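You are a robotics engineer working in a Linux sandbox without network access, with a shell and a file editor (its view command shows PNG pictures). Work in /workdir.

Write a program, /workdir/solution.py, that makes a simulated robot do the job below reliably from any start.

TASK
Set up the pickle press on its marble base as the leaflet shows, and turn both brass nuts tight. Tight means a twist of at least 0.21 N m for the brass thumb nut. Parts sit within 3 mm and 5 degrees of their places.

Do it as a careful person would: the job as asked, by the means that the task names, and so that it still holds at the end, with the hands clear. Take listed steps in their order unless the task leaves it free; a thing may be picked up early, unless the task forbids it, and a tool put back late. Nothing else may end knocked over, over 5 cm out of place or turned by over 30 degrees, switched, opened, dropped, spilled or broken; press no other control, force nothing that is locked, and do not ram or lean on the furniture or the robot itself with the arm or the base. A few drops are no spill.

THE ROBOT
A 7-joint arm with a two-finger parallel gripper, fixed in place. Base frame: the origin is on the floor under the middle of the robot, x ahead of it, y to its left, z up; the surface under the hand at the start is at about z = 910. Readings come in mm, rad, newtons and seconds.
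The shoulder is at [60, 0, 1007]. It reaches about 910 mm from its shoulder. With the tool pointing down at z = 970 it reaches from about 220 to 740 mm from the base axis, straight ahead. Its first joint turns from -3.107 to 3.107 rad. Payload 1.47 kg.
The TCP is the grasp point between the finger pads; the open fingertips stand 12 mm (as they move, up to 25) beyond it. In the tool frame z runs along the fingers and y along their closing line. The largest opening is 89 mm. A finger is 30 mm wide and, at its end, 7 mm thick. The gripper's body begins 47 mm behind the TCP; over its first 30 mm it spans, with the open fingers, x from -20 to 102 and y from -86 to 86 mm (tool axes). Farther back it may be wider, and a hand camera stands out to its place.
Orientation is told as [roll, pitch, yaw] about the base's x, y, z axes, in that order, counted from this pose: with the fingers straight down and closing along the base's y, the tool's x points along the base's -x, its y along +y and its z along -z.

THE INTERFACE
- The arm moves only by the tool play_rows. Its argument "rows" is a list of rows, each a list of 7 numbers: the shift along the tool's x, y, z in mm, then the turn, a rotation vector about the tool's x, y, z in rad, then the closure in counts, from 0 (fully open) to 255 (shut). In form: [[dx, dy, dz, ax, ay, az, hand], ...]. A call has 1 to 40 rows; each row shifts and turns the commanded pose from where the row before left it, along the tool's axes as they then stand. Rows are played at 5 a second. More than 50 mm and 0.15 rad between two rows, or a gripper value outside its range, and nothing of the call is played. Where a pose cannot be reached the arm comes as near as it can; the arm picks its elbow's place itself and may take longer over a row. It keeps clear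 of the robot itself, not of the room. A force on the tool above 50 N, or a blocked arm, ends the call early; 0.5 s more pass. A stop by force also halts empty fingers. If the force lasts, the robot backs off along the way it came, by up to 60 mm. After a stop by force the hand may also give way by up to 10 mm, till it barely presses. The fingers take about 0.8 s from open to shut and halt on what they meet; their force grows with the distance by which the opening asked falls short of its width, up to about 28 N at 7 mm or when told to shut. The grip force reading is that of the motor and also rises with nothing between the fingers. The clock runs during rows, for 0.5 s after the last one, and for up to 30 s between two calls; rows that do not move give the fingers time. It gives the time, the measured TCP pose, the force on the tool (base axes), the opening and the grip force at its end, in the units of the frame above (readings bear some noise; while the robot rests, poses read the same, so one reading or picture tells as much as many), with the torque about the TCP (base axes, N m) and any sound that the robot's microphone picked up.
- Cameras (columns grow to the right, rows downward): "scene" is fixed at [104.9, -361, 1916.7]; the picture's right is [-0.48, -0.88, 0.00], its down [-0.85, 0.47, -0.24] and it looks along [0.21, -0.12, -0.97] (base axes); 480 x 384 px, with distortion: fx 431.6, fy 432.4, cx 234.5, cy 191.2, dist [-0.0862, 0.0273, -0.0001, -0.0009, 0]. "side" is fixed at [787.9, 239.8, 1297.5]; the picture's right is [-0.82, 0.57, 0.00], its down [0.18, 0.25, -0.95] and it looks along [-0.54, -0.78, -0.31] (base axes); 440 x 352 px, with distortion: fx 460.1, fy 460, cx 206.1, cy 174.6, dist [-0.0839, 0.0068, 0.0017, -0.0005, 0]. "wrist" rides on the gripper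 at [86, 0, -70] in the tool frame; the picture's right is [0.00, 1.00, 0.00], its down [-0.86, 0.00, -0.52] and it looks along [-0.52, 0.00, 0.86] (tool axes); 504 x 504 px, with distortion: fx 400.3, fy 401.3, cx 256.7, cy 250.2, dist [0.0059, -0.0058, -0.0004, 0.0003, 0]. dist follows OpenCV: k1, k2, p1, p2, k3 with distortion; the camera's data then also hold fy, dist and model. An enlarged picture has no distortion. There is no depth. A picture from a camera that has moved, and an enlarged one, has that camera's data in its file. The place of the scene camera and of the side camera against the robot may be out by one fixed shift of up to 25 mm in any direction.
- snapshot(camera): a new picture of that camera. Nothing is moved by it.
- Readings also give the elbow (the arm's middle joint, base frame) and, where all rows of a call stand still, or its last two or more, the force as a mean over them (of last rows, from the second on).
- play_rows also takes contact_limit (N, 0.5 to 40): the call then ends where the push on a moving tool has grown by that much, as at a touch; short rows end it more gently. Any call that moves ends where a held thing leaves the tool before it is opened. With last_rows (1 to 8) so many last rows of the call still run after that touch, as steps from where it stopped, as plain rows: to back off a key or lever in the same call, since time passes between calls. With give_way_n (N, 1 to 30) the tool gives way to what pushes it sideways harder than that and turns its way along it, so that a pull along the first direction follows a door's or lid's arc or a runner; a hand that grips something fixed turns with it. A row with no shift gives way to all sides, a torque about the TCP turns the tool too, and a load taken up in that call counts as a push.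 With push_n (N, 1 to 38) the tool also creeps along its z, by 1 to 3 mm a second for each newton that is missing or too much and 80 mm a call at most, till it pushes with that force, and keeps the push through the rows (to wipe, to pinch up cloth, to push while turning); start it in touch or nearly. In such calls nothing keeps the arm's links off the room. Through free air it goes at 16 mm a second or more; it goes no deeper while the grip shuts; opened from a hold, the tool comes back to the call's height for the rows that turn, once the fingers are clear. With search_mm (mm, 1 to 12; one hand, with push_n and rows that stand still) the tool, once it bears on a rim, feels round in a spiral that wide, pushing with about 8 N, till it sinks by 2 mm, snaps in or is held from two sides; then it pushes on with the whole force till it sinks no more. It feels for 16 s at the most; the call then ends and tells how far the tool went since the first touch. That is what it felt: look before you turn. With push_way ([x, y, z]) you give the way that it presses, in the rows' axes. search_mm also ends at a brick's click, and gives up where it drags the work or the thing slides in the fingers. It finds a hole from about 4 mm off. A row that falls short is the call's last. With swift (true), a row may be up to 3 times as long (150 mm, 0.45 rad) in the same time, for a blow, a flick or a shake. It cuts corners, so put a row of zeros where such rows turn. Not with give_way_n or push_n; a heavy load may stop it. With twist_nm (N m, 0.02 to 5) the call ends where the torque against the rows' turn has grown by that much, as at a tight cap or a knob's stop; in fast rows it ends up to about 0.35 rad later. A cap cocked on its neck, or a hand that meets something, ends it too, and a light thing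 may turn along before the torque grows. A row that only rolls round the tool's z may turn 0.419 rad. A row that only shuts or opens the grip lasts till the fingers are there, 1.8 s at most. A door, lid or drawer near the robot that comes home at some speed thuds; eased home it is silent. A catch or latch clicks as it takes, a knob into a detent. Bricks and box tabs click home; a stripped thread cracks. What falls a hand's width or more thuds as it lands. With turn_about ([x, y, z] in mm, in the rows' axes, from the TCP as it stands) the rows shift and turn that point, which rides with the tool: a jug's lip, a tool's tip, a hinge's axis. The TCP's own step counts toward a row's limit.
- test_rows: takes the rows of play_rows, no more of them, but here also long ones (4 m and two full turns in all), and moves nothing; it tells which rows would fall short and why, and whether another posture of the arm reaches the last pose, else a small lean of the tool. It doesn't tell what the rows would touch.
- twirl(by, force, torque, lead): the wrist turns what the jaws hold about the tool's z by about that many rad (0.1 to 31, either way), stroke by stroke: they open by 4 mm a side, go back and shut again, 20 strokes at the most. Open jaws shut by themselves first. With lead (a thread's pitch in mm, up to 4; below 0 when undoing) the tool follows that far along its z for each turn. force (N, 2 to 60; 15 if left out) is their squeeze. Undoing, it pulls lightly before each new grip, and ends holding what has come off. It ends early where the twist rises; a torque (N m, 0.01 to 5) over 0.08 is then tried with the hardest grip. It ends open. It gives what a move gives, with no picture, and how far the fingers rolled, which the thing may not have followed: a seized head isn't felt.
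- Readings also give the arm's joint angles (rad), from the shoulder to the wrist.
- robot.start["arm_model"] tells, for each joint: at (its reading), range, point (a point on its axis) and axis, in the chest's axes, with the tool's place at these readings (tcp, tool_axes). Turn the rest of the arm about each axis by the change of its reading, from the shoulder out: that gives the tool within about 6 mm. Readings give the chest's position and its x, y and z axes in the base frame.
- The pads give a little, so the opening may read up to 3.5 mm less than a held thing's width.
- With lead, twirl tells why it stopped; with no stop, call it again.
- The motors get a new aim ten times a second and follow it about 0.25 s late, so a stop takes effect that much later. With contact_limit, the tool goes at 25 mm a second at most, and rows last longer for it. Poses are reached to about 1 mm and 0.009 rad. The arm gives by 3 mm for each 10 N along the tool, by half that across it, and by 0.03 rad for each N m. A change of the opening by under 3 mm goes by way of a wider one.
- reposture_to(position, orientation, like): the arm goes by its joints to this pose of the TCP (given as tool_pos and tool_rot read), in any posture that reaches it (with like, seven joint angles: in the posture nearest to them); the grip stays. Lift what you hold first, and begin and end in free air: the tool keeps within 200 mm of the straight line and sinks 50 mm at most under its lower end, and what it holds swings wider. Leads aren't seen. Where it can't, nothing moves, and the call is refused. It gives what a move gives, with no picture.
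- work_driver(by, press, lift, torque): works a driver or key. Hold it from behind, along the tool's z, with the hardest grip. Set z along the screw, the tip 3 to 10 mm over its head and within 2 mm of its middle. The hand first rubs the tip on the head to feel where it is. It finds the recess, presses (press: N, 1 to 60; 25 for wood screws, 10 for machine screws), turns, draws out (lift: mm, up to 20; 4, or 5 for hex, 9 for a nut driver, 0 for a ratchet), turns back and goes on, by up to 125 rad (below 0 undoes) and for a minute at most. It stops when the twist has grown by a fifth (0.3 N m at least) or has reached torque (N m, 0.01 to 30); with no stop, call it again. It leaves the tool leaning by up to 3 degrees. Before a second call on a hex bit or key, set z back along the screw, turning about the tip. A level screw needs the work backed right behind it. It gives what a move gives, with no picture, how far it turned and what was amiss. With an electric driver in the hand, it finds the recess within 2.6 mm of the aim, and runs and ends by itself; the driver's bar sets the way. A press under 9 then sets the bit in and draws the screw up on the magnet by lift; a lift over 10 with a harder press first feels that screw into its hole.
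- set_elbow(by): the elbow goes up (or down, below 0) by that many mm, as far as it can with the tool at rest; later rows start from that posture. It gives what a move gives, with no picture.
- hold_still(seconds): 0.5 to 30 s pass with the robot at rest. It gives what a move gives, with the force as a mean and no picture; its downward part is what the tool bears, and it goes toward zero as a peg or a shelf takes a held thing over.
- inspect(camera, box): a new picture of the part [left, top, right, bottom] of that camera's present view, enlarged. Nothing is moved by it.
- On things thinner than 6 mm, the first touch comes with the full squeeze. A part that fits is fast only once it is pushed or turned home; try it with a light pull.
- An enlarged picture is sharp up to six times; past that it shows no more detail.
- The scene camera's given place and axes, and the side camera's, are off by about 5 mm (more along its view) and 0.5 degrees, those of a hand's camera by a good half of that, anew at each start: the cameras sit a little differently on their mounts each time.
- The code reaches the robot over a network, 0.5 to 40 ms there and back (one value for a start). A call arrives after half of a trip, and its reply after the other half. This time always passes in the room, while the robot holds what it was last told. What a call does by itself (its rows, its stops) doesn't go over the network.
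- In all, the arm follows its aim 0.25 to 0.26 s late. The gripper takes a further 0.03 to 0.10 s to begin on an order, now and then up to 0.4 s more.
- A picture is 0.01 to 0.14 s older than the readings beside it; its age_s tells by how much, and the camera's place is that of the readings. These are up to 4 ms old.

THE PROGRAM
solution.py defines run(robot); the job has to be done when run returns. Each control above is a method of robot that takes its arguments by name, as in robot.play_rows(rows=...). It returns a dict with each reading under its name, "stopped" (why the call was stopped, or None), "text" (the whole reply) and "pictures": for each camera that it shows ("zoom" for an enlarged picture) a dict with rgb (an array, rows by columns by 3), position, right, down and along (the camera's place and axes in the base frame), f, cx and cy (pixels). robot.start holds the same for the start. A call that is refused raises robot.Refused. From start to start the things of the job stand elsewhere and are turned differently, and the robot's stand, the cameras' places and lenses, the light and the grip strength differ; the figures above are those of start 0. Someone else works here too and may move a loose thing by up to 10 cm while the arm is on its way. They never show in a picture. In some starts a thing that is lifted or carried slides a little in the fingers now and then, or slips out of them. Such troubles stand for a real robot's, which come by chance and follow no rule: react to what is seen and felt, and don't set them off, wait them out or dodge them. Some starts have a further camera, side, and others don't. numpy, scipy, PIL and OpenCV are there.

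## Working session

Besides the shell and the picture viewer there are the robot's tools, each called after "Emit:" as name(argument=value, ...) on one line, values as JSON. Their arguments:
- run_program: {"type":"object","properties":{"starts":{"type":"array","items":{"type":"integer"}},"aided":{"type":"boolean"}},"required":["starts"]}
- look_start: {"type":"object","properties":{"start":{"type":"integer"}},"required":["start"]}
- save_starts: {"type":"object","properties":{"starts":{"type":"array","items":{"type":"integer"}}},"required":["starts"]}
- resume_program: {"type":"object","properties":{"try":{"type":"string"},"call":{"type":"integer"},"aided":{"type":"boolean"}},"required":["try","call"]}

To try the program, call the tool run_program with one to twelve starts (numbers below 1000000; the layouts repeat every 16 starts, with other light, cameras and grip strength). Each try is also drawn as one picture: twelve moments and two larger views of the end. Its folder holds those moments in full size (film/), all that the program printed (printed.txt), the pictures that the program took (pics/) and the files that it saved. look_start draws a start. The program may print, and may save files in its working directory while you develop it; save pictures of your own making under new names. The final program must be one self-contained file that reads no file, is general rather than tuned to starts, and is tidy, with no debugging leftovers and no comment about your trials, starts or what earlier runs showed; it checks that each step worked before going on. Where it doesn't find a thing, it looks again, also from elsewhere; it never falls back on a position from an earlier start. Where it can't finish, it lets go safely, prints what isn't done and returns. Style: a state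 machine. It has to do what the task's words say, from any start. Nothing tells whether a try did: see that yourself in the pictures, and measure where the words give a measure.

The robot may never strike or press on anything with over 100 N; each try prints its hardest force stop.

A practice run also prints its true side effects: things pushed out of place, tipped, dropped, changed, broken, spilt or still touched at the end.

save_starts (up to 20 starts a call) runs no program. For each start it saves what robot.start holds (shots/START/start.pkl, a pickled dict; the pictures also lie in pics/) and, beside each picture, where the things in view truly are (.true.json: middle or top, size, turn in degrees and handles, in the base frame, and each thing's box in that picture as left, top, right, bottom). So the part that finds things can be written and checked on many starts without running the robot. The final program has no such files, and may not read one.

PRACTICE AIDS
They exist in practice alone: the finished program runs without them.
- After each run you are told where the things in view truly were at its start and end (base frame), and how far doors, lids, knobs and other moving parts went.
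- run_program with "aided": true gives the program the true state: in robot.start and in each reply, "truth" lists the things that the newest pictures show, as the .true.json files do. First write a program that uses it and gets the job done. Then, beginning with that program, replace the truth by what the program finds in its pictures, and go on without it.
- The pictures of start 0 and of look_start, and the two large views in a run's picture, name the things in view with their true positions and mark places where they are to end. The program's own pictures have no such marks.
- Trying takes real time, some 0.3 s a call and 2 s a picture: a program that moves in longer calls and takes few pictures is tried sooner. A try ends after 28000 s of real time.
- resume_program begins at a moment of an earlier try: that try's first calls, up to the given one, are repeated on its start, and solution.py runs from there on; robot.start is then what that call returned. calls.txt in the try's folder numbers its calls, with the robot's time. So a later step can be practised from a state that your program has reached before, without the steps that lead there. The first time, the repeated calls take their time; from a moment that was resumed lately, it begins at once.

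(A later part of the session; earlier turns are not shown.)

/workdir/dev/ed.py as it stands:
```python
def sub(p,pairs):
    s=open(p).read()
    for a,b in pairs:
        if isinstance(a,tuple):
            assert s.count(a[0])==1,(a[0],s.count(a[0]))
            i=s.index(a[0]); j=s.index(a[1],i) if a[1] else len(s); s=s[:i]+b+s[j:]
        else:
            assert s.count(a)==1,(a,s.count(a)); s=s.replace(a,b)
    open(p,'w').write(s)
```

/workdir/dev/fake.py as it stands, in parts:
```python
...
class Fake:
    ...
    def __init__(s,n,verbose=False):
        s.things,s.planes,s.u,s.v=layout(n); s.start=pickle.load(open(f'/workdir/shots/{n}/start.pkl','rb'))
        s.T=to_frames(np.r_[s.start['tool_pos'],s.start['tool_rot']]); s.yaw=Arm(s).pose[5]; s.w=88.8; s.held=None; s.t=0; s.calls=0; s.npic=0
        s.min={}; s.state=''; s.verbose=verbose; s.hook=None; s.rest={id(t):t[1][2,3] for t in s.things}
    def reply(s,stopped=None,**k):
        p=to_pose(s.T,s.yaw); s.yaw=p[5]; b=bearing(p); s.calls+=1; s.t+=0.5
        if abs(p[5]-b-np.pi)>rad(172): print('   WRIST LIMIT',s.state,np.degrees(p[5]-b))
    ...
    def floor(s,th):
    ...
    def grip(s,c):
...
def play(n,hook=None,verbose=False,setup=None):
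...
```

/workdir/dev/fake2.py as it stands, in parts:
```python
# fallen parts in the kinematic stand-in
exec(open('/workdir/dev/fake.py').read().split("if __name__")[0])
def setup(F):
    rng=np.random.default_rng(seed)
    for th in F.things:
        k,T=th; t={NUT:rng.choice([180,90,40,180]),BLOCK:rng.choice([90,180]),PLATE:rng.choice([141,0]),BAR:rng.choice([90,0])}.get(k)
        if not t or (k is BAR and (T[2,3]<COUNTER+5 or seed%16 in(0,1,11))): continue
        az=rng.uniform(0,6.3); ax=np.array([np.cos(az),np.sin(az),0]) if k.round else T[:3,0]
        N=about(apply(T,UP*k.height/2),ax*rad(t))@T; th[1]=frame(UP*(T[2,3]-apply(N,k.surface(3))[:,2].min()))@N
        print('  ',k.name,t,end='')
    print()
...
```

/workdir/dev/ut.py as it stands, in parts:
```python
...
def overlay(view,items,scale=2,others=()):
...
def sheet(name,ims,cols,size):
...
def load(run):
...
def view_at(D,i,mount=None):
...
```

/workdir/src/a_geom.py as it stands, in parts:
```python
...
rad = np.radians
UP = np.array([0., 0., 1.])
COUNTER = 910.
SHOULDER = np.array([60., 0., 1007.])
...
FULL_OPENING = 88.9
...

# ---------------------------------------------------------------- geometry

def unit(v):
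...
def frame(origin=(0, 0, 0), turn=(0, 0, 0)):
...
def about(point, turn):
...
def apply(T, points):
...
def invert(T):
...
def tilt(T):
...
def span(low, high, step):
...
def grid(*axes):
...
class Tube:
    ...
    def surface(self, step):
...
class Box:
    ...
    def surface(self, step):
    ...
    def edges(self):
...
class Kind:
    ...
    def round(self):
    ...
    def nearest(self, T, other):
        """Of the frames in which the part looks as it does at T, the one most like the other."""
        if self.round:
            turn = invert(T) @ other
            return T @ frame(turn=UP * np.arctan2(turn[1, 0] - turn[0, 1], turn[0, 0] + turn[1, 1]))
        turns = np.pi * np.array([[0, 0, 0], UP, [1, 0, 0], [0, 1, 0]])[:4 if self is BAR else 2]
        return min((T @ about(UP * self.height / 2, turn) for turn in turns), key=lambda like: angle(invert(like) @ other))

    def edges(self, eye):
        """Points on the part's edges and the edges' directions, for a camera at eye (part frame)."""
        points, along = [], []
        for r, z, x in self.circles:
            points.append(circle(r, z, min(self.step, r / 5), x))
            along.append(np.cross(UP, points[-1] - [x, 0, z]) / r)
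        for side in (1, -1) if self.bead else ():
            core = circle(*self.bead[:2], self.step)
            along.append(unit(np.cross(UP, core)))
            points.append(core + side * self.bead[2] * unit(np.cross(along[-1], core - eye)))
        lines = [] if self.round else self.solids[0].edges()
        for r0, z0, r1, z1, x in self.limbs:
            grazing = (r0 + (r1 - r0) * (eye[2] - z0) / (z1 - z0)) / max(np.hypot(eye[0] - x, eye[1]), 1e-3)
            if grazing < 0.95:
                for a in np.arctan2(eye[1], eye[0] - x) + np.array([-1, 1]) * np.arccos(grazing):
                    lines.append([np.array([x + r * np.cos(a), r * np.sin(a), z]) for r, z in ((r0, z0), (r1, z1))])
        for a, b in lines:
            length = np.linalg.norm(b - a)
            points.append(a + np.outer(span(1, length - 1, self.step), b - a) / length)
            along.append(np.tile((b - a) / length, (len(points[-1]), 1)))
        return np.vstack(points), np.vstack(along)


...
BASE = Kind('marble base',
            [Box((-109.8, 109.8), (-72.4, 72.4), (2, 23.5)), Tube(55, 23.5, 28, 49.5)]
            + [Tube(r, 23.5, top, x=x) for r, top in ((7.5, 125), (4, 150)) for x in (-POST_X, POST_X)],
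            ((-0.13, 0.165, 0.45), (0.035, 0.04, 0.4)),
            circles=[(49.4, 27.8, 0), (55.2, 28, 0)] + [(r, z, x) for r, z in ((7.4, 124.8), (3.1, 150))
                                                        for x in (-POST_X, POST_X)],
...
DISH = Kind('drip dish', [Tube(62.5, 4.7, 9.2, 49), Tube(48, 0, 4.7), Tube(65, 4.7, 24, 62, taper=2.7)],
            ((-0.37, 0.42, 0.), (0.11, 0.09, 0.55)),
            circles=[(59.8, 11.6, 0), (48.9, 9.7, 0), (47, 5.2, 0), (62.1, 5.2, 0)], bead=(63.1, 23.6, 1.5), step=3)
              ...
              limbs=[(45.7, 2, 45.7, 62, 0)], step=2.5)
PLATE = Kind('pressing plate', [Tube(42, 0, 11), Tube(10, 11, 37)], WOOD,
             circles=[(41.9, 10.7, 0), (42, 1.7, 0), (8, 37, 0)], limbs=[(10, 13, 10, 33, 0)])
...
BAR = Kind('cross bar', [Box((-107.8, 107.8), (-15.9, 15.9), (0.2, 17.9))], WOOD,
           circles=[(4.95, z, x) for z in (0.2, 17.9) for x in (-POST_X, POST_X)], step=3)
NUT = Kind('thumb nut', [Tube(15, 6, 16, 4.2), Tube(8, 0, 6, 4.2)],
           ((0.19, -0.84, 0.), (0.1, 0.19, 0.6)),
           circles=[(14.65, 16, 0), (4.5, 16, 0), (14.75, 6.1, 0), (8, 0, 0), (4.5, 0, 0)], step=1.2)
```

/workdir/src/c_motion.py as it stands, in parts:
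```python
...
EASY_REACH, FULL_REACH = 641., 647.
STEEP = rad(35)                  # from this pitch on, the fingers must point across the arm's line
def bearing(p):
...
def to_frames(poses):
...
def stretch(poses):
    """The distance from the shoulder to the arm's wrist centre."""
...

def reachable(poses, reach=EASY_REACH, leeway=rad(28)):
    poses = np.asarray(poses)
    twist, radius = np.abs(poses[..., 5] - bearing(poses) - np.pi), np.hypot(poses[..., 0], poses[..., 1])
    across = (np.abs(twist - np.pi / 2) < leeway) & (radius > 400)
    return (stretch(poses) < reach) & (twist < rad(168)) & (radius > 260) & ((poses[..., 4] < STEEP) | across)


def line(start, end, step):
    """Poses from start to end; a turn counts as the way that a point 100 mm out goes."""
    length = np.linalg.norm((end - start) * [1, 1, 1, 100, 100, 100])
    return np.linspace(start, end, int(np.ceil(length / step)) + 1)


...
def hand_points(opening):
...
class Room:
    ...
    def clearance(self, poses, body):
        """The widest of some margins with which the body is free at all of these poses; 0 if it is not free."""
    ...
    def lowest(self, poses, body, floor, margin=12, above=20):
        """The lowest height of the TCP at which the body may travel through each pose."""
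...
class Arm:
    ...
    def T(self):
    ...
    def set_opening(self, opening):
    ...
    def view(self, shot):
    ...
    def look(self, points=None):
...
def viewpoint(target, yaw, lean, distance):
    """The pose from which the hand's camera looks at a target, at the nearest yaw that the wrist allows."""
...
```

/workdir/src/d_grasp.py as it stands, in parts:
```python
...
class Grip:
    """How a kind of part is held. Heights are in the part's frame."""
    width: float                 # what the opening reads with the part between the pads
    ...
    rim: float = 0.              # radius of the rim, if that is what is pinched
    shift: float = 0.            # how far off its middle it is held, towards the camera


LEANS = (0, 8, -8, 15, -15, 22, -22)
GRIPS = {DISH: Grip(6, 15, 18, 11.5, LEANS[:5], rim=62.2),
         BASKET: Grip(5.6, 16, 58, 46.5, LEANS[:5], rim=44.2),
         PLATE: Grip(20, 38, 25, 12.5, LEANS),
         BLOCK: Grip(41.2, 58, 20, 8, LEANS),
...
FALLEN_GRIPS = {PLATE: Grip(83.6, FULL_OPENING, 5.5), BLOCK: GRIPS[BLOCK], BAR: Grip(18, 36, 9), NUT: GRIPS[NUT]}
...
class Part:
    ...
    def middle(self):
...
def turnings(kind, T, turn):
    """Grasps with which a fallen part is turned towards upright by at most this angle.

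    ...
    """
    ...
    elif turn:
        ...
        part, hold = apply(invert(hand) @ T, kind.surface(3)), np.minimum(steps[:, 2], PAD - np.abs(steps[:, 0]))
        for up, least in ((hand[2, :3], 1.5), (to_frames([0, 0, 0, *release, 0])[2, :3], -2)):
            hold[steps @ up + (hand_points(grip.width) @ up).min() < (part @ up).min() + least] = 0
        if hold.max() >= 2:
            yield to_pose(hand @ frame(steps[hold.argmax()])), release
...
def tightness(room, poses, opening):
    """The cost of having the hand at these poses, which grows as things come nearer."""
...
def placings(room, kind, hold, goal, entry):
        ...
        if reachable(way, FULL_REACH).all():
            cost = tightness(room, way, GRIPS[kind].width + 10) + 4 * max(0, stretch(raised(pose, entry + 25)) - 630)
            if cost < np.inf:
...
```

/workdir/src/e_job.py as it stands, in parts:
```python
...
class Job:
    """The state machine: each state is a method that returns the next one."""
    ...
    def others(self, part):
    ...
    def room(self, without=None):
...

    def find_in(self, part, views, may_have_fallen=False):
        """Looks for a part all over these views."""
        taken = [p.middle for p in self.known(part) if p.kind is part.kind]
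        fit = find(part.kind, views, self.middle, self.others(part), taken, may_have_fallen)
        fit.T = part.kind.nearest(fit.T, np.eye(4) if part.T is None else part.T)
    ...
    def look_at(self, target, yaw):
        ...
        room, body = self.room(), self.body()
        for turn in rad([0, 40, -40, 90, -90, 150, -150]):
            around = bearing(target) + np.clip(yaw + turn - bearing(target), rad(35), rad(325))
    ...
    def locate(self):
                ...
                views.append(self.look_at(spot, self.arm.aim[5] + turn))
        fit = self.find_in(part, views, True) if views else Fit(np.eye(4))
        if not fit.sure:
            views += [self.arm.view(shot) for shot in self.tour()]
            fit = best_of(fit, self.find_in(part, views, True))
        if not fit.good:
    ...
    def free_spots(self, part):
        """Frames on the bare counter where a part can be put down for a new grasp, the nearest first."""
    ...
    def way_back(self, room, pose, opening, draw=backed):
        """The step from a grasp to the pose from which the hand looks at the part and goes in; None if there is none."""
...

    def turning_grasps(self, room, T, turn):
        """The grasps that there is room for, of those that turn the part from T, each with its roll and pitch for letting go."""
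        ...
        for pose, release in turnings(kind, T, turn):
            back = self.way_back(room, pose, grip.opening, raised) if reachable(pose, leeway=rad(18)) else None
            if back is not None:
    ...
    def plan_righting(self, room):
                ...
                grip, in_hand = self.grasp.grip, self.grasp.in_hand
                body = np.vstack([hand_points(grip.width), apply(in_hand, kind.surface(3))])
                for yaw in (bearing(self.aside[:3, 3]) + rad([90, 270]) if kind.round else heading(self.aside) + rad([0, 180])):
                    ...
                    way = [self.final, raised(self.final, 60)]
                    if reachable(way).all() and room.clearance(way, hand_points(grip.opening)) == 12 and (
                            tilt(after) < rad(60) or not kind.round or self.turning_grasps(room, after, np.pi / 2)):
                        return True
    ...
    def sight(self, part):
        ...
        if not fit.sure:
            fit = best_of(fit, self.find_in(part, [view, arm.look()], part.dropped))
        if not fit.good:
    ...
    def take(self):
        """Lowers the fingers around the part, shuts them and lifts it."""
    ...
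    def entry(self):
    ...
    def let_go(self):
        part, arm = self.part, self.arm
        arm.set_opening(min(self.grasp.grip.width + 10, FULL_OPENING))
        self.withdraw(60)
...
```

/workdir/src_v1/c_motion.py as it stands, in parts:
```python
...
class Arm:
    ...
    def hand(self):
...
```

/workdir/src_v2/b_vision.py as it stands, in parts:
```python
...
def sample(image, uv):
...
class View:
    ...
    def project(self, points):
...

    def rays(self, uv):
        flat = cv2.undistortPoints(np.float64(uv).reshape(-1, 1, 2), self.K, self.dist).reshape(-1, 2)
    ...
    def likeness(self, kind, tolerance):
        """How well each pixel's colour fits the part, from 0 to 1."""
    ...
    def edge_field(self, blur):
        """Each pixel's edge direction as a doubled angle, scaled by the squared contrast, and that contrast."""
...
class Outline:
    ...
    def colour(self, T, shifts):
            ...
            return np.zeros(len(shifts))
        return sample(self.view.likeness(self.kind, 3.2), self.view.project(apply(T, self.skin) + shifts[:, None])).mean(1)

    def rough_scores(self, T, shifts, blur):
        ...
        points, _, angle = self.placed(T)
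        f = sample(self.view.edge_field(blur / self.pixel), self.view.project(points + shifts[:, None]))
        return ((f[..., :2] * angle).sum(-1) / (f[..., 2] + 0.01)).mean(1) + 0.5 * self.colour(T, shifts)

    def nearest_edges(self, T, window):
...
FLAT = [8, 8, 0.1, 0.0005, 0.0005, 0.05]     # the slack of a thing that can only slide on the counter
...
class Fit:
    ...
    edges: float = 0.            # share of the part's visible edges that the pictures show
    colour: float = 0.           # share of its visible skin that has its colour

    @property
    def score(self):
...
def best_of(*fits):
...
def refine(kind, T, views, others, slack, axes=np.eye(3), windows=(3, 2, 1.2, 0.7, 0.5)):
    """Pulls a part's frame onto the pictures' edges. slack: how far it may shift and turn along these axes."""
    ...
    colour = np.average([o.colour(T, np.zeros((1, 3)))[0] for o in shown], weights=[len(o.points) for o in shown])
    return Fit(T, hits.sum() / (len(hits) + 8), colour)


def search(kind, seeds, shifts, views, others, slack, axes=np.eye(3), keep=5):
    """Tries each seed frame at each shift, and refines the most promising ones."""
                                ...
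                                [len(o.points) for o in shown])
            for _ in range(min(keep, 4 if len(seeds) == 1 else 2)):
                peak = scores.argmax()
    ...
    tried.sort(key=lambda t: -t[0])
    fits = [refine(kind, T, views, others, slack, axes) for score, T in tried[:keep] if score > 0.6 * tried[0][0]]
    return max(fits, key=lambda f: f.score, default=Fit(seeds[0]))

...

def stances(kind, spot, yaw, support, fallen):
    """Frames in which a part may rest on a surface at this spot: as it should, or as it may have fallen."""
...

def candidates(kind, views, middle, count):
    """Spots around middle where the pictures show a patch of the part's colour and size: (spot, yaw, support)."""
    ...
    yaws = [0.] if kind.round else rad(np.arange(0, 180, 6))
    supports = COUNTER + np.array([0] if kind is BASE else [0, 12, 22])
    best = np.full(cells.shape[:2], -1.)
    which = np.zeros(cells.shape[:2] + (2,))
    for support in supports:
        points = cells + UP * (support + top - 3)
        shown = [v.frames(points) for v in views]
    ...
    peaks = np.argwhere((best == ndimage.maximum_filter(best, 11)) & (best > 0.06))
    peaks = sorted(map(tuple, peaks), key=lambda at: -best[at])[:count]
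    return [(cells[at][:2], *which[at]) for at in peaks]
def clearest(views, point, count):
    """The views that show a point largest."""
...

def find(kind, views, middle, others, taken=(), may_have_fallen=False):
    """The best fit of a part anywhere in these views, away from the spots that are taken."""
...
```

```bash
cd /workdir && cat > /tmp/e3.py <<'E'
exec(open('/workdir/dev/ed.py').read())
sub('src/c_motion.py',[
("def reachable(poses, reach=EASY_REACH, leeway=rad(28)):\n","def reachable(poses, reach=EASY_REACH, spare=0.):\n    \"\"\"Which poses the arm can take. spare narrows the range of the steep ones, by so many degrees and twice as many mm.\"\"\"\n"),
("    across = (np.abs(twist - np.pi / 2) < leeway) & (radius > 400)\n","    across = (np.abs(twist - np.pi / 2) < rad(30 - spare)) & (radius > 385 + 2 * spare)\n"),
])
sub('src/d_grasp.py',[
("""        for up, least in ((hand[2, :3], 1.5), (to_frames([0, 0, 0, *release, 0])[2, :3], -2)):
            hold[steps @ up + (hand_points(grip.width) @ up).min() < (part @ up).min() + least] = 0
""","""        for up, opening, least in ((hand[2, :3], grip.width, 1.5), (to_frames([0, 0, 0, *release, 0])[2, :3], grip.parted, -1.5)):
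            hold[steps @ up + (hand_points(opening) @ up).min() < (part @ up).min() + least] = 0
"""),
("towards the camera\n","""towards the camera

    @property
    def parted(self):
        \"\"\"The opening with which the fingers let go.\"\"\"
        return min(self.width + 10, FULL_OPENING)
"""),
("GRIPS[kind].width + 10)","GRIPS[kind].parted)"),
])
sub('src/e_job.py',[
("def turning_grasps(self, room, T, turn):","def turning_grasps(self, room, T, turn, spare=8):"),
("reachable(pose, leeway=rad(18))","reachable(pose, spare=spare)"),
("self.turning_grasps(room, after, np.pi / 2))","self.turning_grasps(room, after, np.pi / 2, 16))"),
("body = np.vstack([hand_points(grip.width), apply(in_hand","body = np.vstack([hand_points(grip.parted), apply(in_hand"),
("room.clearance(way, hand_points(grip.opening)) == 12","room.clearance(way, hand_points(grip.parted)) == 12"),
("arm.set_opening(min(self.grasp.grip.width + 10, FULL_OPENING))","arm.set_opening(self.grasp.grip.parted)"),
])
E
python /tmp/e3.py; sed -i 's/PLATE:rng.choice(\[141,0\])/PLATE:rng.choice([141,0,0])/' dev/fake2.py; (timeout 560 python dev/fake2.py 12 28 4 7 9 > /tmp/o1 2>&1 &  timeout 560 python dev/fake2.py 6 2 13 15 0 > /tmp/o2 2>&1; wait); cat /tmp/o1 /tmp/o2 | uniq | sed 's/  */ /g; s/pressing //; s/thumb //' | cut -c1-100
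```

```text
 block 180 cross bar 90 nut 90 thumb nut 40
 approach block [ 530.37 -30.34 1080.87] [ 0. 0. 270.] aside 7.6s
block: the hand finds no way to take it
 approach block [ 570.89 -175.34 1116.8 ] [ 0. 0. 210.] aside 8.5s
block: the hand finds no way to take it
 approach block [ 570.91 -244.42 1116.8 ] [ 0. 0. 150.] aside 6.9s
block: the hand finds no way to take it
 approach block [ 570.95 -175.68 1116.8 ] [ 0. 0. 210.] aside 7.6s
block: the hand finds no way to take it
Not done: block, cross bar, nut, thumb nut
layout 12: sim 165s calls 120 pics 45 cpu 61s; tight: [('set_down', 'dish', 3.4, 'base'), ('set_down
 plate 141 pressing block 180 cross bar 90 nut 40 thumb nut 180
plate: the hand finds no way to take it
Not done: plate, pressing block, cross bar, nut, thumb nut
layout 12: sim 152s calls 104 pics 38 cpu 8s; tight: [('set_down', 'dish', 2.9, 'base'), ('set_down'
 block 180 cross bar 90 nut 180 thumb nut 40
 pinched block tilt 180 at [ 0.03 -0.05 -14.13] hand [ 0. 0. 341.]
 pinched block tilt 180 at [ -1.2 0.19 -12.01] hand [ 0. 60. 261.]
 pinched block tilt 90 at [ -0.9 -0.1 -13.11] hand [-0. 60. 89.]
cross bar: the hand finds no way to take it
cross bar: there is no room for a look
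cross bar: the hand finds no way to take it
Not done: cross bar, nut, thumb nut
layout 4: sim 304s calls 201 pics 68 cpu 15s; tight: [('set_down', 'dish', 4.8, 'base'), ('set_down'
 block 180 cross bar 90 nut 90 thumb nut 180
 pinched block tilt 180 at [ -0.06 -0.04 -14.06] hand [ 0. 0. 331.]
 pinched block tilt 180 at [ -0.97 0.02 -11.99] hand [ 0. 60. 89.]
 pinched block tilt 90 at [ -1.19 0.01 -13. ] hand [ 0. 60. 89.]
 pinched cross bar tilt 90 at [ 8.26 -0.17 -6.08] hand [ 0. 0. 212.]
 pinched nut tilt 90 at [ 1. 0.12 -12.95] hand [ 0. 0. 161.]
 pinched nut tilt 90 at [-1.84 -0.1 -4.08] hand [-0. 60. 88.]
 pinched nut tilt 180 at [ 9.84 -0.14 -4.23] hand [ 0. 0. 74.]
 pinched nut tilt 180 at [-12.08 -0.03 -2.11] hand [-0. 60. 74.]
 pinched nut tilt 90 at [-1.93 -0.02 -3.99] hand [ 0. 60. 87.]
The press is set up and both nuts are tight.
layout 7: sim 636s calls 287 pics 87 cpu 26s; tight: [('set_down', 'dish', 3.0, 'base'), ('set_down'
 block 90 cross bar 90 nut 90 thumb nut 180
 pinched block tilt 90 at [ 0.04 -0.21 -14.01] hand [ 0. 0. 335.]
 pinched block tilt 90 at [ -1.03 -0.25 -13.05] hand [-0. 60. 89.]
 pinched cross bar tilt 90 at [ 7.97 -0.24 -5.93] hand [ 0. 0. 36.]
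cross bar: it is not where it was let go
cross bar: the hand finds no way to take it
Not done: cross bar, nut, thumb nut
layout 9: sim 295s calls 201 pics 68 cpu 40s; tight: [('set_down', 'dish', 2.9, 'base'), ('take', 'b
 block 180 nut 180 thumb nut 180
 pinched block tilt 180 at [ -0.17 0.42 -14.09] hand [ 0. 0. 86.]
 pinched block tilt 180 at [ -1.06 -0. -12.17] hand [ -0. 60. 253.]
 pinched block tilt 90 at [ -0.05 0.07 -12.77] hand [ 0. 60. 89.]
 pinched nut tilt 180 at [10.06 0.21 -3.98] hand [ 0. 0. 24.]
 pinched nut tilt 180 at [-12. -0.21 -1.94] hand [ 0. 60. 273.]
 pinched nut tilt 90 at [-1.97 0.03 -4.01] hand [ 0. 60. 87.]
 pinched nut tilt 180 at [-12.18 -0.19 -1.91] hand [ 0. 60. 73.]
 pinched nut tilt 90 at [-1.97 0.2 -4.01] hand [-0. 60. 87.]
The press is set up and both nuts are tight.
layout 6: sim 655s calls 282 pics 85 cpu 39s; tight: [('set_down', 'dish', 3.0, 'base'), ('set_down'
 block 90 cross bar 90 nut 180 thumb nut 180
 pinched block tilt 90 at [ -0.09 0.05 -13.86] hand [ 0. 0. 187.]
 pinched block tilt 90 at [ 0.07 -0.23 -13.06] hand [ 0. 60. 271.]
cross bar: the hand finds no way to take it
cross bar: there is no room for a look
cross bar: the hand finds no way to take it
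Not done: cross bar, nut, thumb nut
layout 2: sim 264s calls 184 pics 65 cpu 16s; tight: [('set_down', 'dish', 2.8, 'base'), ('let_go', 
 block 180 cross bar 90 nut 90 thumb nut 180
 pinched block tilt 180 at [ -0.03 0.19 -13.83] hand [ 0. 0. 279.]
 pinched block tilt 180 at [ -1.13 -0.07 -12.03] hand [ 0. 60. 257.]
 pinched block tilt 90 at [ -0.3 -0.03 -13.04] hand [ 0. 60. 271.]
cross bar: the hand finds no way to take it
Not done: cross bar, nut, thumb nut
layout 13: sim 266s calls 180 pics 61 cpu 15s; tight: [('set_down', 'dish', 3.0, 'base'), ('set_down
 block 90 nut 40 thumb nut 90
block: the hand finds no way to take it
Not done: block, cross bar, nut, thumb nut
layout 15: sim 166s calls 120 pics 45 cpu 11s; tight: [('set_down', 'dish', 2.9, 'base'), ('set_down
 block 180 nut 40 thumb nut 180
 pinched block tilt 180 at [ 0.21 0.01 -13.87] hand [ 0. 0. 340.]
 pinched block tilt 180 at [ -0.9 -0.1 -12.07] hand [ 0. 60. 261.]
 pinched block tilt 90 at [ -0.75 0.01 -12.9 ] hand [ 0. 60. 89.]
 pinched nut tilt 40 at [ 0.38 -0.01 -4.26] hand [ 8. 17. 60.]
 pinched nut tilt 180 at [10. -0.13 -4.06] hand [ 0. 0. 69.]
 pinched nut tilt 180 at [-12.03 -0.32 -1.87] hand [ 0. 60. 250.]
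 pinched nut tilt 90 at [-1.88 -0.22 -3.97] hand [ 0. 60. 272.]
The press is set up and both nuts are tight.
layout 0: sim 611s calls 271 pics 83 cpu 20s; tight: [('set_down', 'plate', 3.3, 'basket'), ('take',
```

```bash
cd /workdir && cat > /tmp/e4.py <<'E'
exec(open('/workdir/dev/ed.py').read())
sub('src/c_motion.py',[
(("    twist, radius = np.abs(","def line("),'''    twist = np.abs(poses[..., 5] - bearing(poses) - np.pi)
    across = (np.abs(twist - np.pi / 2) < rad(30 - spare)) & (np.linalg.norm(poses[..., :2] - SHOULDER[:2], axis=-1) > 290 + 2 * spare)
    return ((stretch(poses) < reach) & (twist < rad(168)) & (np.hypot(poses[..., 0], poses[..., 1]) > 260)
            & ((poses[..., 4] < STEEP) | across))


''')])
sub('src/a_geom.py',[
(("        if self.round:\n            turn = invert(T) @ other","    def edges(self, eye):"),'''        turn = invert(T) @ other
        spin = np.arctan2(turn[1, 0] - turn[0, 1], turn[0, 0] + turn[1, 1])
        return T @ frame(turn=UP * (spin if self.round else np.pi * np.round(spin / np.pi)))

''')])
sub('dev/fake.py',[("            s.held=None\n        if not s.held and w<s.w-0.5:\n            for th in s.things:\n                g=FALLEN","                if k is BAR and T[2,2]<0: s.held[1]=s.held[1]@about(UP*9,[np.pi,0,0])\n            s.held=None\n        if not s.held and w<s.w-0.5:\n            for th in s.things:\n                g=FALLEN")])
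E
python /tmp/e4.py; cat > /tmp/d1.py <<'E'
exec(open('/workdir/dev/fake2.py').read().split("for seed in [")[0])
_p=Job.plan_righting
def p(self,room):
    r=_p(self,room); k=self.part.kind
    if not r:
        print(k.name,r,self.part.T[:3,3],[len(list(turnings(k,self.part.T,t))) for t in (np.pi/2,0)],[len(self.turning_grasps(room,self.part.T,t)) for t in (np.pi/2,0)],len(self.free_spots(self.part)),[round(self.part.middle@n-o) for n,o in self.planes])
        for pose,rel in list(turnings(k,self.part.T,0))[:8]: print(pose,reachable(pose),tightness(room,[pose],FALLEN_GRIPS[k].opening),self.way_back(room,pose,FALLEN_GRIPS[k].opening,raised))
        target=np.r_[self.part.middle[:2],COUNTER+20]
        for a in range(35,330,30):
            pose=viewpoint(target,bearing(target)+rad(a),0,300); print(a,round(self.room().lowest(pose,hand_points(89),self.floor())[0]),end='; ')
        raise KeyError
    return r
Job.plan_righting=p
traceback.print_exc=lambda:0
for seed in (2,13,28,15,12): play(seed%16,setup=setup)
E
python /tmp/d1.py 2>&1 | grep -v pinched | cut -c1-250
```

```text
   pressing block 90   cross bar 90   thumb nut 180   thumb nut 180
cross bar False [ 189.46 -692.41  945.81] [4, 4] [0, 0] 39 [83, 131]
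[ 188.96 -704.44  964.77    0.      0.     -0.77] False 0 None
[ 188.96 -704.44  964.77    0.      0.     -0.77] False 0 None
[ 177.45 -693.33  964.77    0.      0.      2.37] False 0 None
[ 177.45 -693.33  964.77    0.      0.      2.37] False 0 None
35 1977; 65 2032; 95 2032; 125 2032; 155 2032; 185 2032; 215 1977; 245 1007; 275 994; 305 964; layout 2: sim 177s calls 118 pics 44 cpu 9s; tight: [('set_down', 'dish', 3.1, 'base'), ('set_down', 'plate', 3.5, 'basket'), ('take', 'block', 1.6, 'count
   pressing block 180   cross bar 90   thumb nut 90   thumb nut 180
cross bar False [  96.14 -723.79  946.05] [4, 4] [0, 0] 31 [95, 126]
[  95.43 -735.81  965.01    0.      0.     -0.79] False 0 None
[  95.43 -735.81  965.01    0.      0.     -0.79] False 0 None
[  84.12 -724.49  965.01    0.      0.      2.36] False 0 None
[  84.12 -724.49  965.01    0.      0.      2.36] False 0 None
35 970; 65 1996; 95 2032; 125 2032; 155 2032; 185 2032; 215 1977; 245 1056; 275 994; 305 964; layout 13: sim 212s calls 135 pics 47 cpu 10s; tight: [('set_down', 'dish', 2.9, 'base'), ('set_down', 'basket', 4.3, 'dish'), ('set_down', 'plate', 3.3, 'b
   pressing plate 141   pressing block 180   cross bar 90   thumb nut 40   thumb nut 180
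pressing plate False [ 598.39 -216.43  956.59] [2, 8] [0, 0] 18 [193, 62]
[ 597.65 -213.04  952.42    0.      0.      1.78] True inf [ 0.  0. 70.  0.  0.  0.]
[ 597.65 -213.04  952.42    0.      0.      4.93] True inf [ 0.  0. 70.  0.  0.  0.]
[ 597.66 -213.06  952.41    0.     -0.21    1.78] True inf [ 0.  0. 80.  0.  0.  0.]
[ 597.65 -213.02  952.41   -0.     -0.21    4.93] True inf [ 0.  0. 60.  0.  0.  0.]
[ 597.65 -213.02  952.41    0.      0.21    1.78] True inf [ 0.  0. 60.  0.  0.  0.]
[ 597.66 -213.06  952.41    0.      0.21    4.93] True inf [ 0.  0. 80.  0.  0.  0.]
[ 597.66 -213.08  952.41   -0.     -0.42    1.78] True inf [ 0.  0. 95.  0.  0.  0.]
[ 597.65 -213.01  952.41    0.     -0.42    4.93] True inf [ 0.  0. 55.  0.  0.  0.]
35 1012; 65 994; 95 994; 125 1083; 155 1153; 185 1270; 215 1276; 245 1165; 275 1089; 305 1067; layout 12: sim 76s calls 53 pics 24 cpu 6s; tight: [('set_down', 'dish', 3.1, 'base'), ('set_down', 'basket', 4.8, 'dish')]
   pressing block 90   thumb nut 40   thumb nut 90
thumb nut False [ 436.74 -243.57  937.21] [2, 8] [0, 7] 16 [162, 213]
[ 434.17 -232.36  948.86    0.      0.      1.8 ] True 0 [ 0.  0. 45.  0.  0.  0.]
[ 434.62 -234.31  948.86    0.      0.      4.94] True 0 [ 0.  0. 45.  0.  0.  0.]
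[ 434.37 -233.24  951.18   -0.     -0.21    1.8 ] True 0 [ 0.  0. 45.  0.  0.  0.]
[ 434.42 -233.43  951.18    0.     -0.21    4.94] True 0 [ 0.  0. 45.  0.  0.  0.]
[ 434.2  -232.47  950.97    0.      0.21    1.8 ] True 0 [ 0.  0. 45.  0.  0.  0.]
[ 434.59 -234.19  950.97    0.      0.21    4.94] True 0 [ 0.  0. 45.  0.  0.  0.]
[ 434.8  -235.09  953.54    0.     -0.42    1.8 ] True inf None
[ 433.99 -231.58  953.54    0.     -0.42    4.94] True 0 [ 0.  0. 45.  0.  0.  0.]
35 962; 65 962; 95 1967; 125 1967; 155 1967; 185 962; 215 1030; 245 1020; 275 1036; 305 1030; layout 15: sim 343s calls 167 pics 61 cpu 13s; tight: [('set_down', 'dish', 3.1, 'base'), ('let_go', 'dish', 3.3, 'base'), ('set_down', 'basket', 4.4, 'dish
   pressing block 180   cross bar 90   thumb nut 90   thumb nut 40
The press is set up and both nuts are tight.
layout 12: sim 576s calls 252 pics 81 cpu 17s; tight: [('set_down', 'dish', 3.1, 'base'), ('set_down', 'basket', 4.8, 'dish'), ('take', 'block', 1.4, 'counter'), ('put_aside', 'block', 3.0, 'counter'), ('let_go', 'block', 2.5, 'counter'), ('take', 'b
```

```bash
cd /workdir && cat > /tmp/e4.py <<'E'
exec(open('/workdir/dev/ed.py').read())
sub('src/c_motion.py',[("> 290 + 2 * spare)","> 280 + 2 * spare)")])
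sub('src/e_job.py',[("for turn in rad([0, 40, -40, 90, -90, 150, -150]):","for turn in rad(sorted(range(-300, 301, 30), key=abs)):")])
E
python /tmp/e4.py; sed -i 's/for seed in (2,13,28,15,12)/for seed in (15,31,9,25,26,8)/' /tmp/d1.py; python /tmp/d1.py 2>&1 | grep -v pinched | cut -c1-150
```

```text
   pressing block 90   thumb nut 40   thumb nut 90
The press is set up and both nuts are tight.
layout 15: sim 513s calls 220 pics 74 cpu 25s; tight: [('set_down', 'dish', 2.8, 'base'), ('set_down', 'basket', 4.5, 'dish'), ('take', 'block', 2.2, 
   pressing block 180   thumb nut 180   thumb nut 40
The press is set up and both nuts are tight.
layout 15: sim 573s calls 254 pics 80 cpu 27s; tight: [('set_down', 'dish', 3.1, 'base'), ('set_down', 'basket', 4.9, 'dish'), ('set_down', 'plate', 3
   pressing block 90   cross bar 90   thumb nut 90   thumb nut 180
The press is set up and both nuts are tight.
layout 9: sim 598s calls 256 pics 81 cpu 27s; tight: [('set_down', 'dish', 3.0, 'base'), ('set_down', 'plate', 3.4, 'basket'), ('take', 'block', 2.2, 
   pressing block 90   cross bar 90   thumb nut 90   thumb nut 40
The press is set up and both nuts are tight.
layout 9: sim 549s calls 237 pics 78 cpu 22s; tight: [('set_down', 'dish', 3.1, 'base'), ('set_down', 'plate', 2.9, 'basket'), ('take', 'block', 2.5, 
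   pressing block 180   thumb nut 180   thumb nut 180
The press is set up and both nuts are tight.
layout 10: sim 644s calls 289 pics 86 cpu 27s; tight: [('set_down', 'dish', 4.6, 'base'), ('set_down', 'plate', 3.4, 'basket'), ('take', 'block', 1.4,
   pressing block 90   cross bar 90   thumb nut 180   thumb nut 90
cross bar False [ 202.07 -688.61  945.94] [4, 4] [0, 0] 61 [95, 126]
[ 201.37 -700.63  964.9     0.      0.     -0.79] False 0 None
[ 201.37 -700.63  964.9     0.      0.     -0.79] False 0 None
[ 190.05 -689.31  964.9     0.      0.      2.36] False 0 None
[ 190.05 -689.31  964.9     0.      0.      2.36] False 0 None
35 1977; 65 2032; 95 2032; 125 1996; 155 2032; 185 2032; 215 1077; 245 1021; 275 964; 305 1027; layout 8: sim 188s calls 118 pics 44 cpu 16s; tight: [
```

```bash
cd /workdir && cat > /tmp/e5.py <<'E'
exec(open('/workdir/dev/ed.py').read())
sub('src/a_geom.py',[
("circles=[(14.65, 16, 0), (4.5, 16, 0), (14.75, 6.1, 0), (8, 0, 0), (4.5, 0, 0)], step=1.2)",
 "circles=[(14.65, 16, 0), (4.5, 16, 0), (14.75, 6.1, 0), (7.8, 0, 0), (4.3, 0, 0), (8.1, 5.9, 0)],\n           limbs=[(14.9, 7, 14.9, 15, 0), (8, 0, 8, 6, 0)], step=1.2)"),
])
sub('src/b_vision.py',[
("that has its colour\n","that has its colour\n    size: int = 1                # how many points of its edges are visible\n"),
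("    @property\n    def good(self):","""    @property
    def merit(self):
        \"\"\"The score by which different stances compare: the one that explains more of the picture is better.\"\"\"
        return self.score + 0.4 * np.log(self.size)

    @property
    def good(self):"""),
("return Fit(T, hits.sum() / (len(hits) + 8), colour)","return Fit(T, hits.sum() / (len(hits) + 8), colour, len(hits))"),
("def search(kind, seeds, shifts, views, others, slack, axes=np.eye(3), keep=5):","def search(kind, seeds, shifts, views, others, slack, axes=np.eye(3)):"),
("for _ in range(min(keep, 4 if len(seeds) == 1 else 2)):","for _ in range(4 if len(seeds) == 1 else 2 if len(seeds) < 9 else 1):"),
("for score, T in tried[:keep] if score > 0.6 * tried[0][0]]\n    return max(fits, key=lambda f: f.score, default=Fit(seeds[0]))",
 "for score, T in tried[:5 + len(seeds) // 8]\n            if score > 0.6 * tried[0][0]]\n    return max(fits, key=lambda fit: fit.merit, default=Fit(seeds[0]))"),
(("def stances(","def candidates("),'''def stances(kind, yaw, fallen):
    """Families of turns (yaw, pitch, roll) in which a part may rest, each with whether it then lies askew."""
    if kind.round:
        around = np.arange(0, 360, 15)
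        families = [([(0, 0, 0)], False), ([(0, 180, 0)], False), (grid(around, [90], [0]), False),
                    (grid(around[::2], [12, 25, 40], [0]), True), (grid(around[::2], [62, 118, 141, 162], [0]), True)]
    else:
        families = [(grid([-3, -1, 1, 3], [0], [0]), False), (grid([-3, -1, 1, 3], [0], [90]), False),
                    (grid([-4, 0, 4], [-24, -16, -10, -5, 0, 5, 10, 16, 24], [-25, 0, 25, 90]), True)]
    return [(rad(turns) + [yaw, 0, 0], askew) for turns, askew in families[:None if fallen else 1]]


def resting(kind, turn, spot, support):
    """The frame of a part that rests, so turned, on a surface, with its middle over the spot."""
    T = frame(turn=Rotation.from_euler('ZYX', turn).as_rotvec())
    lowest = 0. if kind is BASE else apply(T, kind.surface(6))[:, 2].min()
    return frame(np.r_[spot - apply(T, UP * kind.height / 2)[:2], support - lowest]) @ T


'''),
("def candidates(kind, views, middle, count):","def candidates(kind, views, middle, supports):"),
("    supports = COUNTER + np.array([0] if kind is BASE else [0, 12, 22])\n",""),
("    for support in supports:\n","    for support in COUNTER + np.array(supports):\n"),
("key=lambda at: -best[at])[:count]","key=lambda at: -best[at])[:5]"),
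(("def find(","# ------------"),'''def find(kind, views, middle, others, taken=(), fallen=False, supports=(0, 12, 22)):
    """The best fit of a part anywhere in these views, away from the spots that are taken.

    supports: the heights above the counter on which it may rest; fallen: whether it may lie in any way.
    """
    spots = [c for c in candidates(kind, views, middle, [0] if kind is BASE else supports)
             if all(np.linalg.norm(c[0] - t[:2]) > 20 for t in taken)]
    reach = (51, 9) if kind is BAR else (21, 21) if kind.radius > 44 else (9, 9)
    shifts = grid(*[span(-r, r, 0.75 * kind.step) for r in reach], [0.])
    best = Fit(np.eye(4))
    for spot, yaw, support in spots[:3 if fallen else 5]:
        near = clearest(views, np.r_[spot, support + kind.height / 2], 3 if fallen else 4)
        sight = np.mean([unit(v.eye - np.r_[spot, support]) for v in near] + [UP * 1e-3], 0)
        levels = [0.] if kind is BASE else span(0, 24, 4) - min(support - COUNTER, 12 if support > COUNTER + 24 else 24)
        tried = (apply(frame(turn=UP * yaw), shifts) + np.outer(levels, sight / sight[2])[:, None]).reshape(-1, 3)
        fits = []
        for turns, askew in stances(kind, yaw, fallen):
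            slack = FLAT if kind is BASE else [10, 10, 8] + ([0.3] * 3 if askew else [0.01, 0.01, 0.2])
            fit = search(kind, [resting(kind, turn, spot, support) for turn in turns], tried, near, others, slack)
            fits.append((fit.good, fit.merit - 0.04 * askew, fit))
        best = best_of(best, max(fits, key=lambda entry: entry[:2])[2])
        if best.sure:
            break
    return best


'''),
])
sub('src/e_job.py',[
("    def find_in(self, part, views, may_have_fallen=False):","    def find_in(self, part, views, **how):"),
("self.others(part), taken, may_have_fallen)","self.others(part), taken, **how)"),
("self.find_in(part, [view, arm.look()], part.dropped)","self.find_in(part, [view, arm.look()], fallen=part.dropped)"),
("        fit = self.find_in(part, views, True) if views else Fit(np.eye(4))","        how = dict(fallen=True, supports=range(0, 151, 12))\n        fit = self.find_in(part, views, **how) if views else Fit(np.eye(4))"),
("self.find_in(part, views, True))","self.find_in(part, views, **how))"),
])
E
python /tmp/e5.py; cat > /tmp/d2.py <<'E'
exec(open('/workdir/dev/ut.py').read())
_s=search
def search(kind,seeds,*a,**k):
    t=time.time(); f=_s(kind,seeds,*a,**k); print(f'   {len(seeds):3d} seeds e{f.edges:.2f} c{f.colour:.2f} n{f.size} m{f.merit:.2f}',apply(f.T,UP*kind.height/2),f'tilt {np.degrees(tilt(f.T)):.0f} {time.time()-t:.1f}s'); return f
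for run,ids,kind,taken,high in [('021_start37',[165,168],NUT,[np.array([183,-522.])],1),('021_start37',[172,173],NUT,[np.array([183,-522.])],0),('021_start37',[239],NUT,[],0),('021_start37',[165,168],NUT,[np.array([244,-516.])],1),('021_start39',[50,53],DISH,[],1)]:
    D=load(run); V=[view_at(D,i) for i in ids]; t=time.time(); print(run,ids)
    f=find(kind,V,D['middle'],[],taken,True,range(0,151,12) if high else (0,12,22)); print('  ->',apply(f.T,UP*kind.height/2),np.degrees(tilt(f.T)).round(),f'{time.time()-t:.0f}s')
E
python /tmp/d2.py
```

```text
021_start37 [165, 168]
     1 seeds e0.72 c0.79 n340 m3.45 [ 244.   -516.24  925.86] tilt 0 1.2s
     1 seeds e0.76 c0.76 n492 m3.62 [ 244.18 -516.27  930.45] tilt 180 0.9s
    24 seeds e0.52 c0.87 n416 m3.33 [ 249.76 -512.96  925.22] tilt 90 9.7s
    36 seeds e0.77 c0.80 n334 m3.50 [ 245.1  -515.4   925.94] tilt 12 13.6s
    48 seeds e0.78 c0.77 n490 m3.64 [ 244.45 -516.18  930.78] tilt 172 18.8s
  -> [ 244.18 -516.27  930.45] 180.0 46s
021_start37 [172, 173]
     1 seeds e0.81 c0.25 n322 m3.24 [ 243.33 -517.01  925.4 ] tilt 0 1.4s
     1 seeds e0.81 c0.31 n472 m3.42 [ 243.56 -516.7   931.  ] tilt 180 0.8s
    24 seeds e0.54 c0.21 n474 m3.11 [ 246.18 -512.37  928.34] tilt 90 8.1s
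    36 seeds e0.56 c0.34 n360 m3.08 [ 252.81 -503.37  914.37] tilt 17 11.0s
    48 seeds e0.79 c0.34 n474 m3.43 [ 244.32 -515.68  929.85] tilt 179 14.9s
  -> [ 243.56 -516.7   931.  ] 180.0 37s
021_start37 [239]
     1 seeds e0.84 c0.75 n159 m3.24 [ 351.37 -286.52  914.24] tilt 0 0.7s
     1 seeds e0.79 c0.74 n236 m3.34 [ 351.25 -286.46  919.9 ] tilt 180 0.4s
    24 seeds e0.57 c0.82 n250 m3.18 [ 353.46 -293.65  918.78] tilt 90 2.6s
    36 seeds e0.84 c0.74 n160 m3.24 [ 351.43 -286.5   914.3 ] tilt 2 3.7s
    48 seeds e0.79 c0.71 n236 m3.33 [ 351.3  -286.46  919.99] tilt 180 5.4s
  -> [ 351.25 -286.46  919.9 ] 180.0 13s
021_start37 [165, 168]
     1 seeds e0.91 c0.88 n331 m3.63 [ 182.36 -521.61  928.55] tilt 0 0.9s
     1 seeds e0.65 c0.86 n487 m3.53 [ 182.28 -521.79  934.73] tilt 180 0.8s
    24 seeds e0.52 c0.87 n410 m3.33 [ 170.99 -517.19  921.54] tilt 90 8.7s
    36 seeds e0.91 c0.88 n336 m3.63 [ 182.12 -521.43  928.65] tilt 3 12.0s
    48 seeds e0.65 c0.85 n494 m3.53 [ 182.18 -521.69  934.42] tilt 177 17.4s
  -> [ 182.36 -521.61  928.55] 0.0 41s
021_start39 [50, 53]
     1 seeds e0.67 c0.75 n1205 m3.88 [ 586.47 -263.8   940.73] tilt 0 1.5s
     1 seeds e0.68 c0.85 n436 m3.51 [ 583.58 -267.59  942.78] tilt 180 0.7s
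    24 seeds e0.33 c0.54 n1126 m3.41 [ 593.19 -248.12  999.49] tilt 90 8.4s
    36 seeds e0.60 c0.88 n1183 m3.83 [ 587.4  -262.48  952.59] tilt 11 18.8s
    48 seeds e0.55 c0.74 n452 m3.37 [ 590.64 -253.86  966.12] tilt 161 13.9s
  -> [ 586.47 -263.8   940.73] 0.0 44s
```

```bash
cd /workdir && cat > /tmp/e6.py <<'E'
exec(open('/workdir/dev/ed.py').read())
sub('src/b_vision.py',[
("    def rays(self, uv):",'''    def sweep(self, image, points, shifts):
        """An image's values where the points appear, for each of these shifts of them."""
        c, s, uv = (np.float32(a).T for a in ((points - self.eye) @ self.axes, shifts @ self.axes, self.project(points)))
        depth, f = np.maximum(c[2] + s[2, :, None], 1), np.float32(self.K.diagonal())
        u, v = ((f[i] * c[i] + f[i] * s[i, :, None]) / depth + (uv[i] - f[i] * c[i] / c[2]) for i in (0, 1))
        return cv2.remap(image, u, v, cv2.INTER_LINEAR, borderMode=cv2.BORDER_CONSTANT)

    def rays(self, uv):'''),
("sample(self.view.likeness(self.kind, 3.2), self.view.project(apply(T, self.skin) + shifts[:, None])).mean(1)","self.view.sweep(self.view.likeness(self.kind, 3.2), apply(T, self.skin), shifts).mean(1)"),
("""        f = sample(self.view.edge_field(blur / self.pixel), self.view.project(points + shifts[:, None]))
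        return ((f[..., :2] * angle).sum(-1) / (f[..., 2] + 0.01)).mean(1) + 0.5 * self.colour(T, shifts)
""","""        (cos, sin), f = np.float32(angle).T, self.view.sweep(self.view.edge_field(blur / self.pixel), points, shifts)
        return ((f[..., 0] * cos + f[..., 1] * sin) / (f[..., 2] + 0.01)).mean(1) + 0.5 * self.colour(T, shifts)
"""),
])
E
python /tmp/e6.py; python /tmp/d2.py | head -7; cat > /tmp/d3.py <<'E'
exec(open('/workdir/dev/ut.py').read())
D=load('021_start37'); ims=[]
for i in (172,184,189,239):
    v=view_at(D,i); t=[t for k,T,t in v.truth if k is NUT and t['tilt']==180][0]
    T=resting(NUT,[0,np.pi,0],np.array(t['centre'][:2]),t['foot_top_z'][0])
    f=refine(NUT,T,[v],[],[3,3,.02,.001,.001,.01]); print(f.edges,apply(f.T,UP*8)-t['centre'])
    ims.append(overlay(v,[(NUT,f.T)],scale=1))
sheet('/workdir/o.png',ims,2,500)
E
python /tmp/d3.py
```

```text
021_start37 [165, 168]
     1 seeds e0.72 c0.79 n340 m3.45 [ 244.   -516.24  925.86] tilt 0 0.7s
     1 seeds e0.76 c0.76 n492 m3.62 [ 244.18 -516.27  930.45] tilt 180 0.4s
    24 seeds e0.52 c0.87 n416 m3.33 [ 249.76 -512.96  925.22] tilt 90 1.9s
    36 seeds e0.77 c0.80 n334 m3.50 [ 245.1  -515.4   925.94] tilt 12 2.7s
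    48 seeds e0.78 c0.77 n490 m3.64 [ 244.45 -516.18  930.78] tilt 172 3.4s
  -> [ 244.18 -516.27  930.45] 180.0 10s
0.7933255708061483 [0.06 0.09 0.  ]
0.7140695577932159 [ 0.2  -0.59  0.  ]
0.6892858660236694 [-0.   -0.63  0.  ]
0.7303248392856769 [ 0.31 -0.16  0.  ]
```

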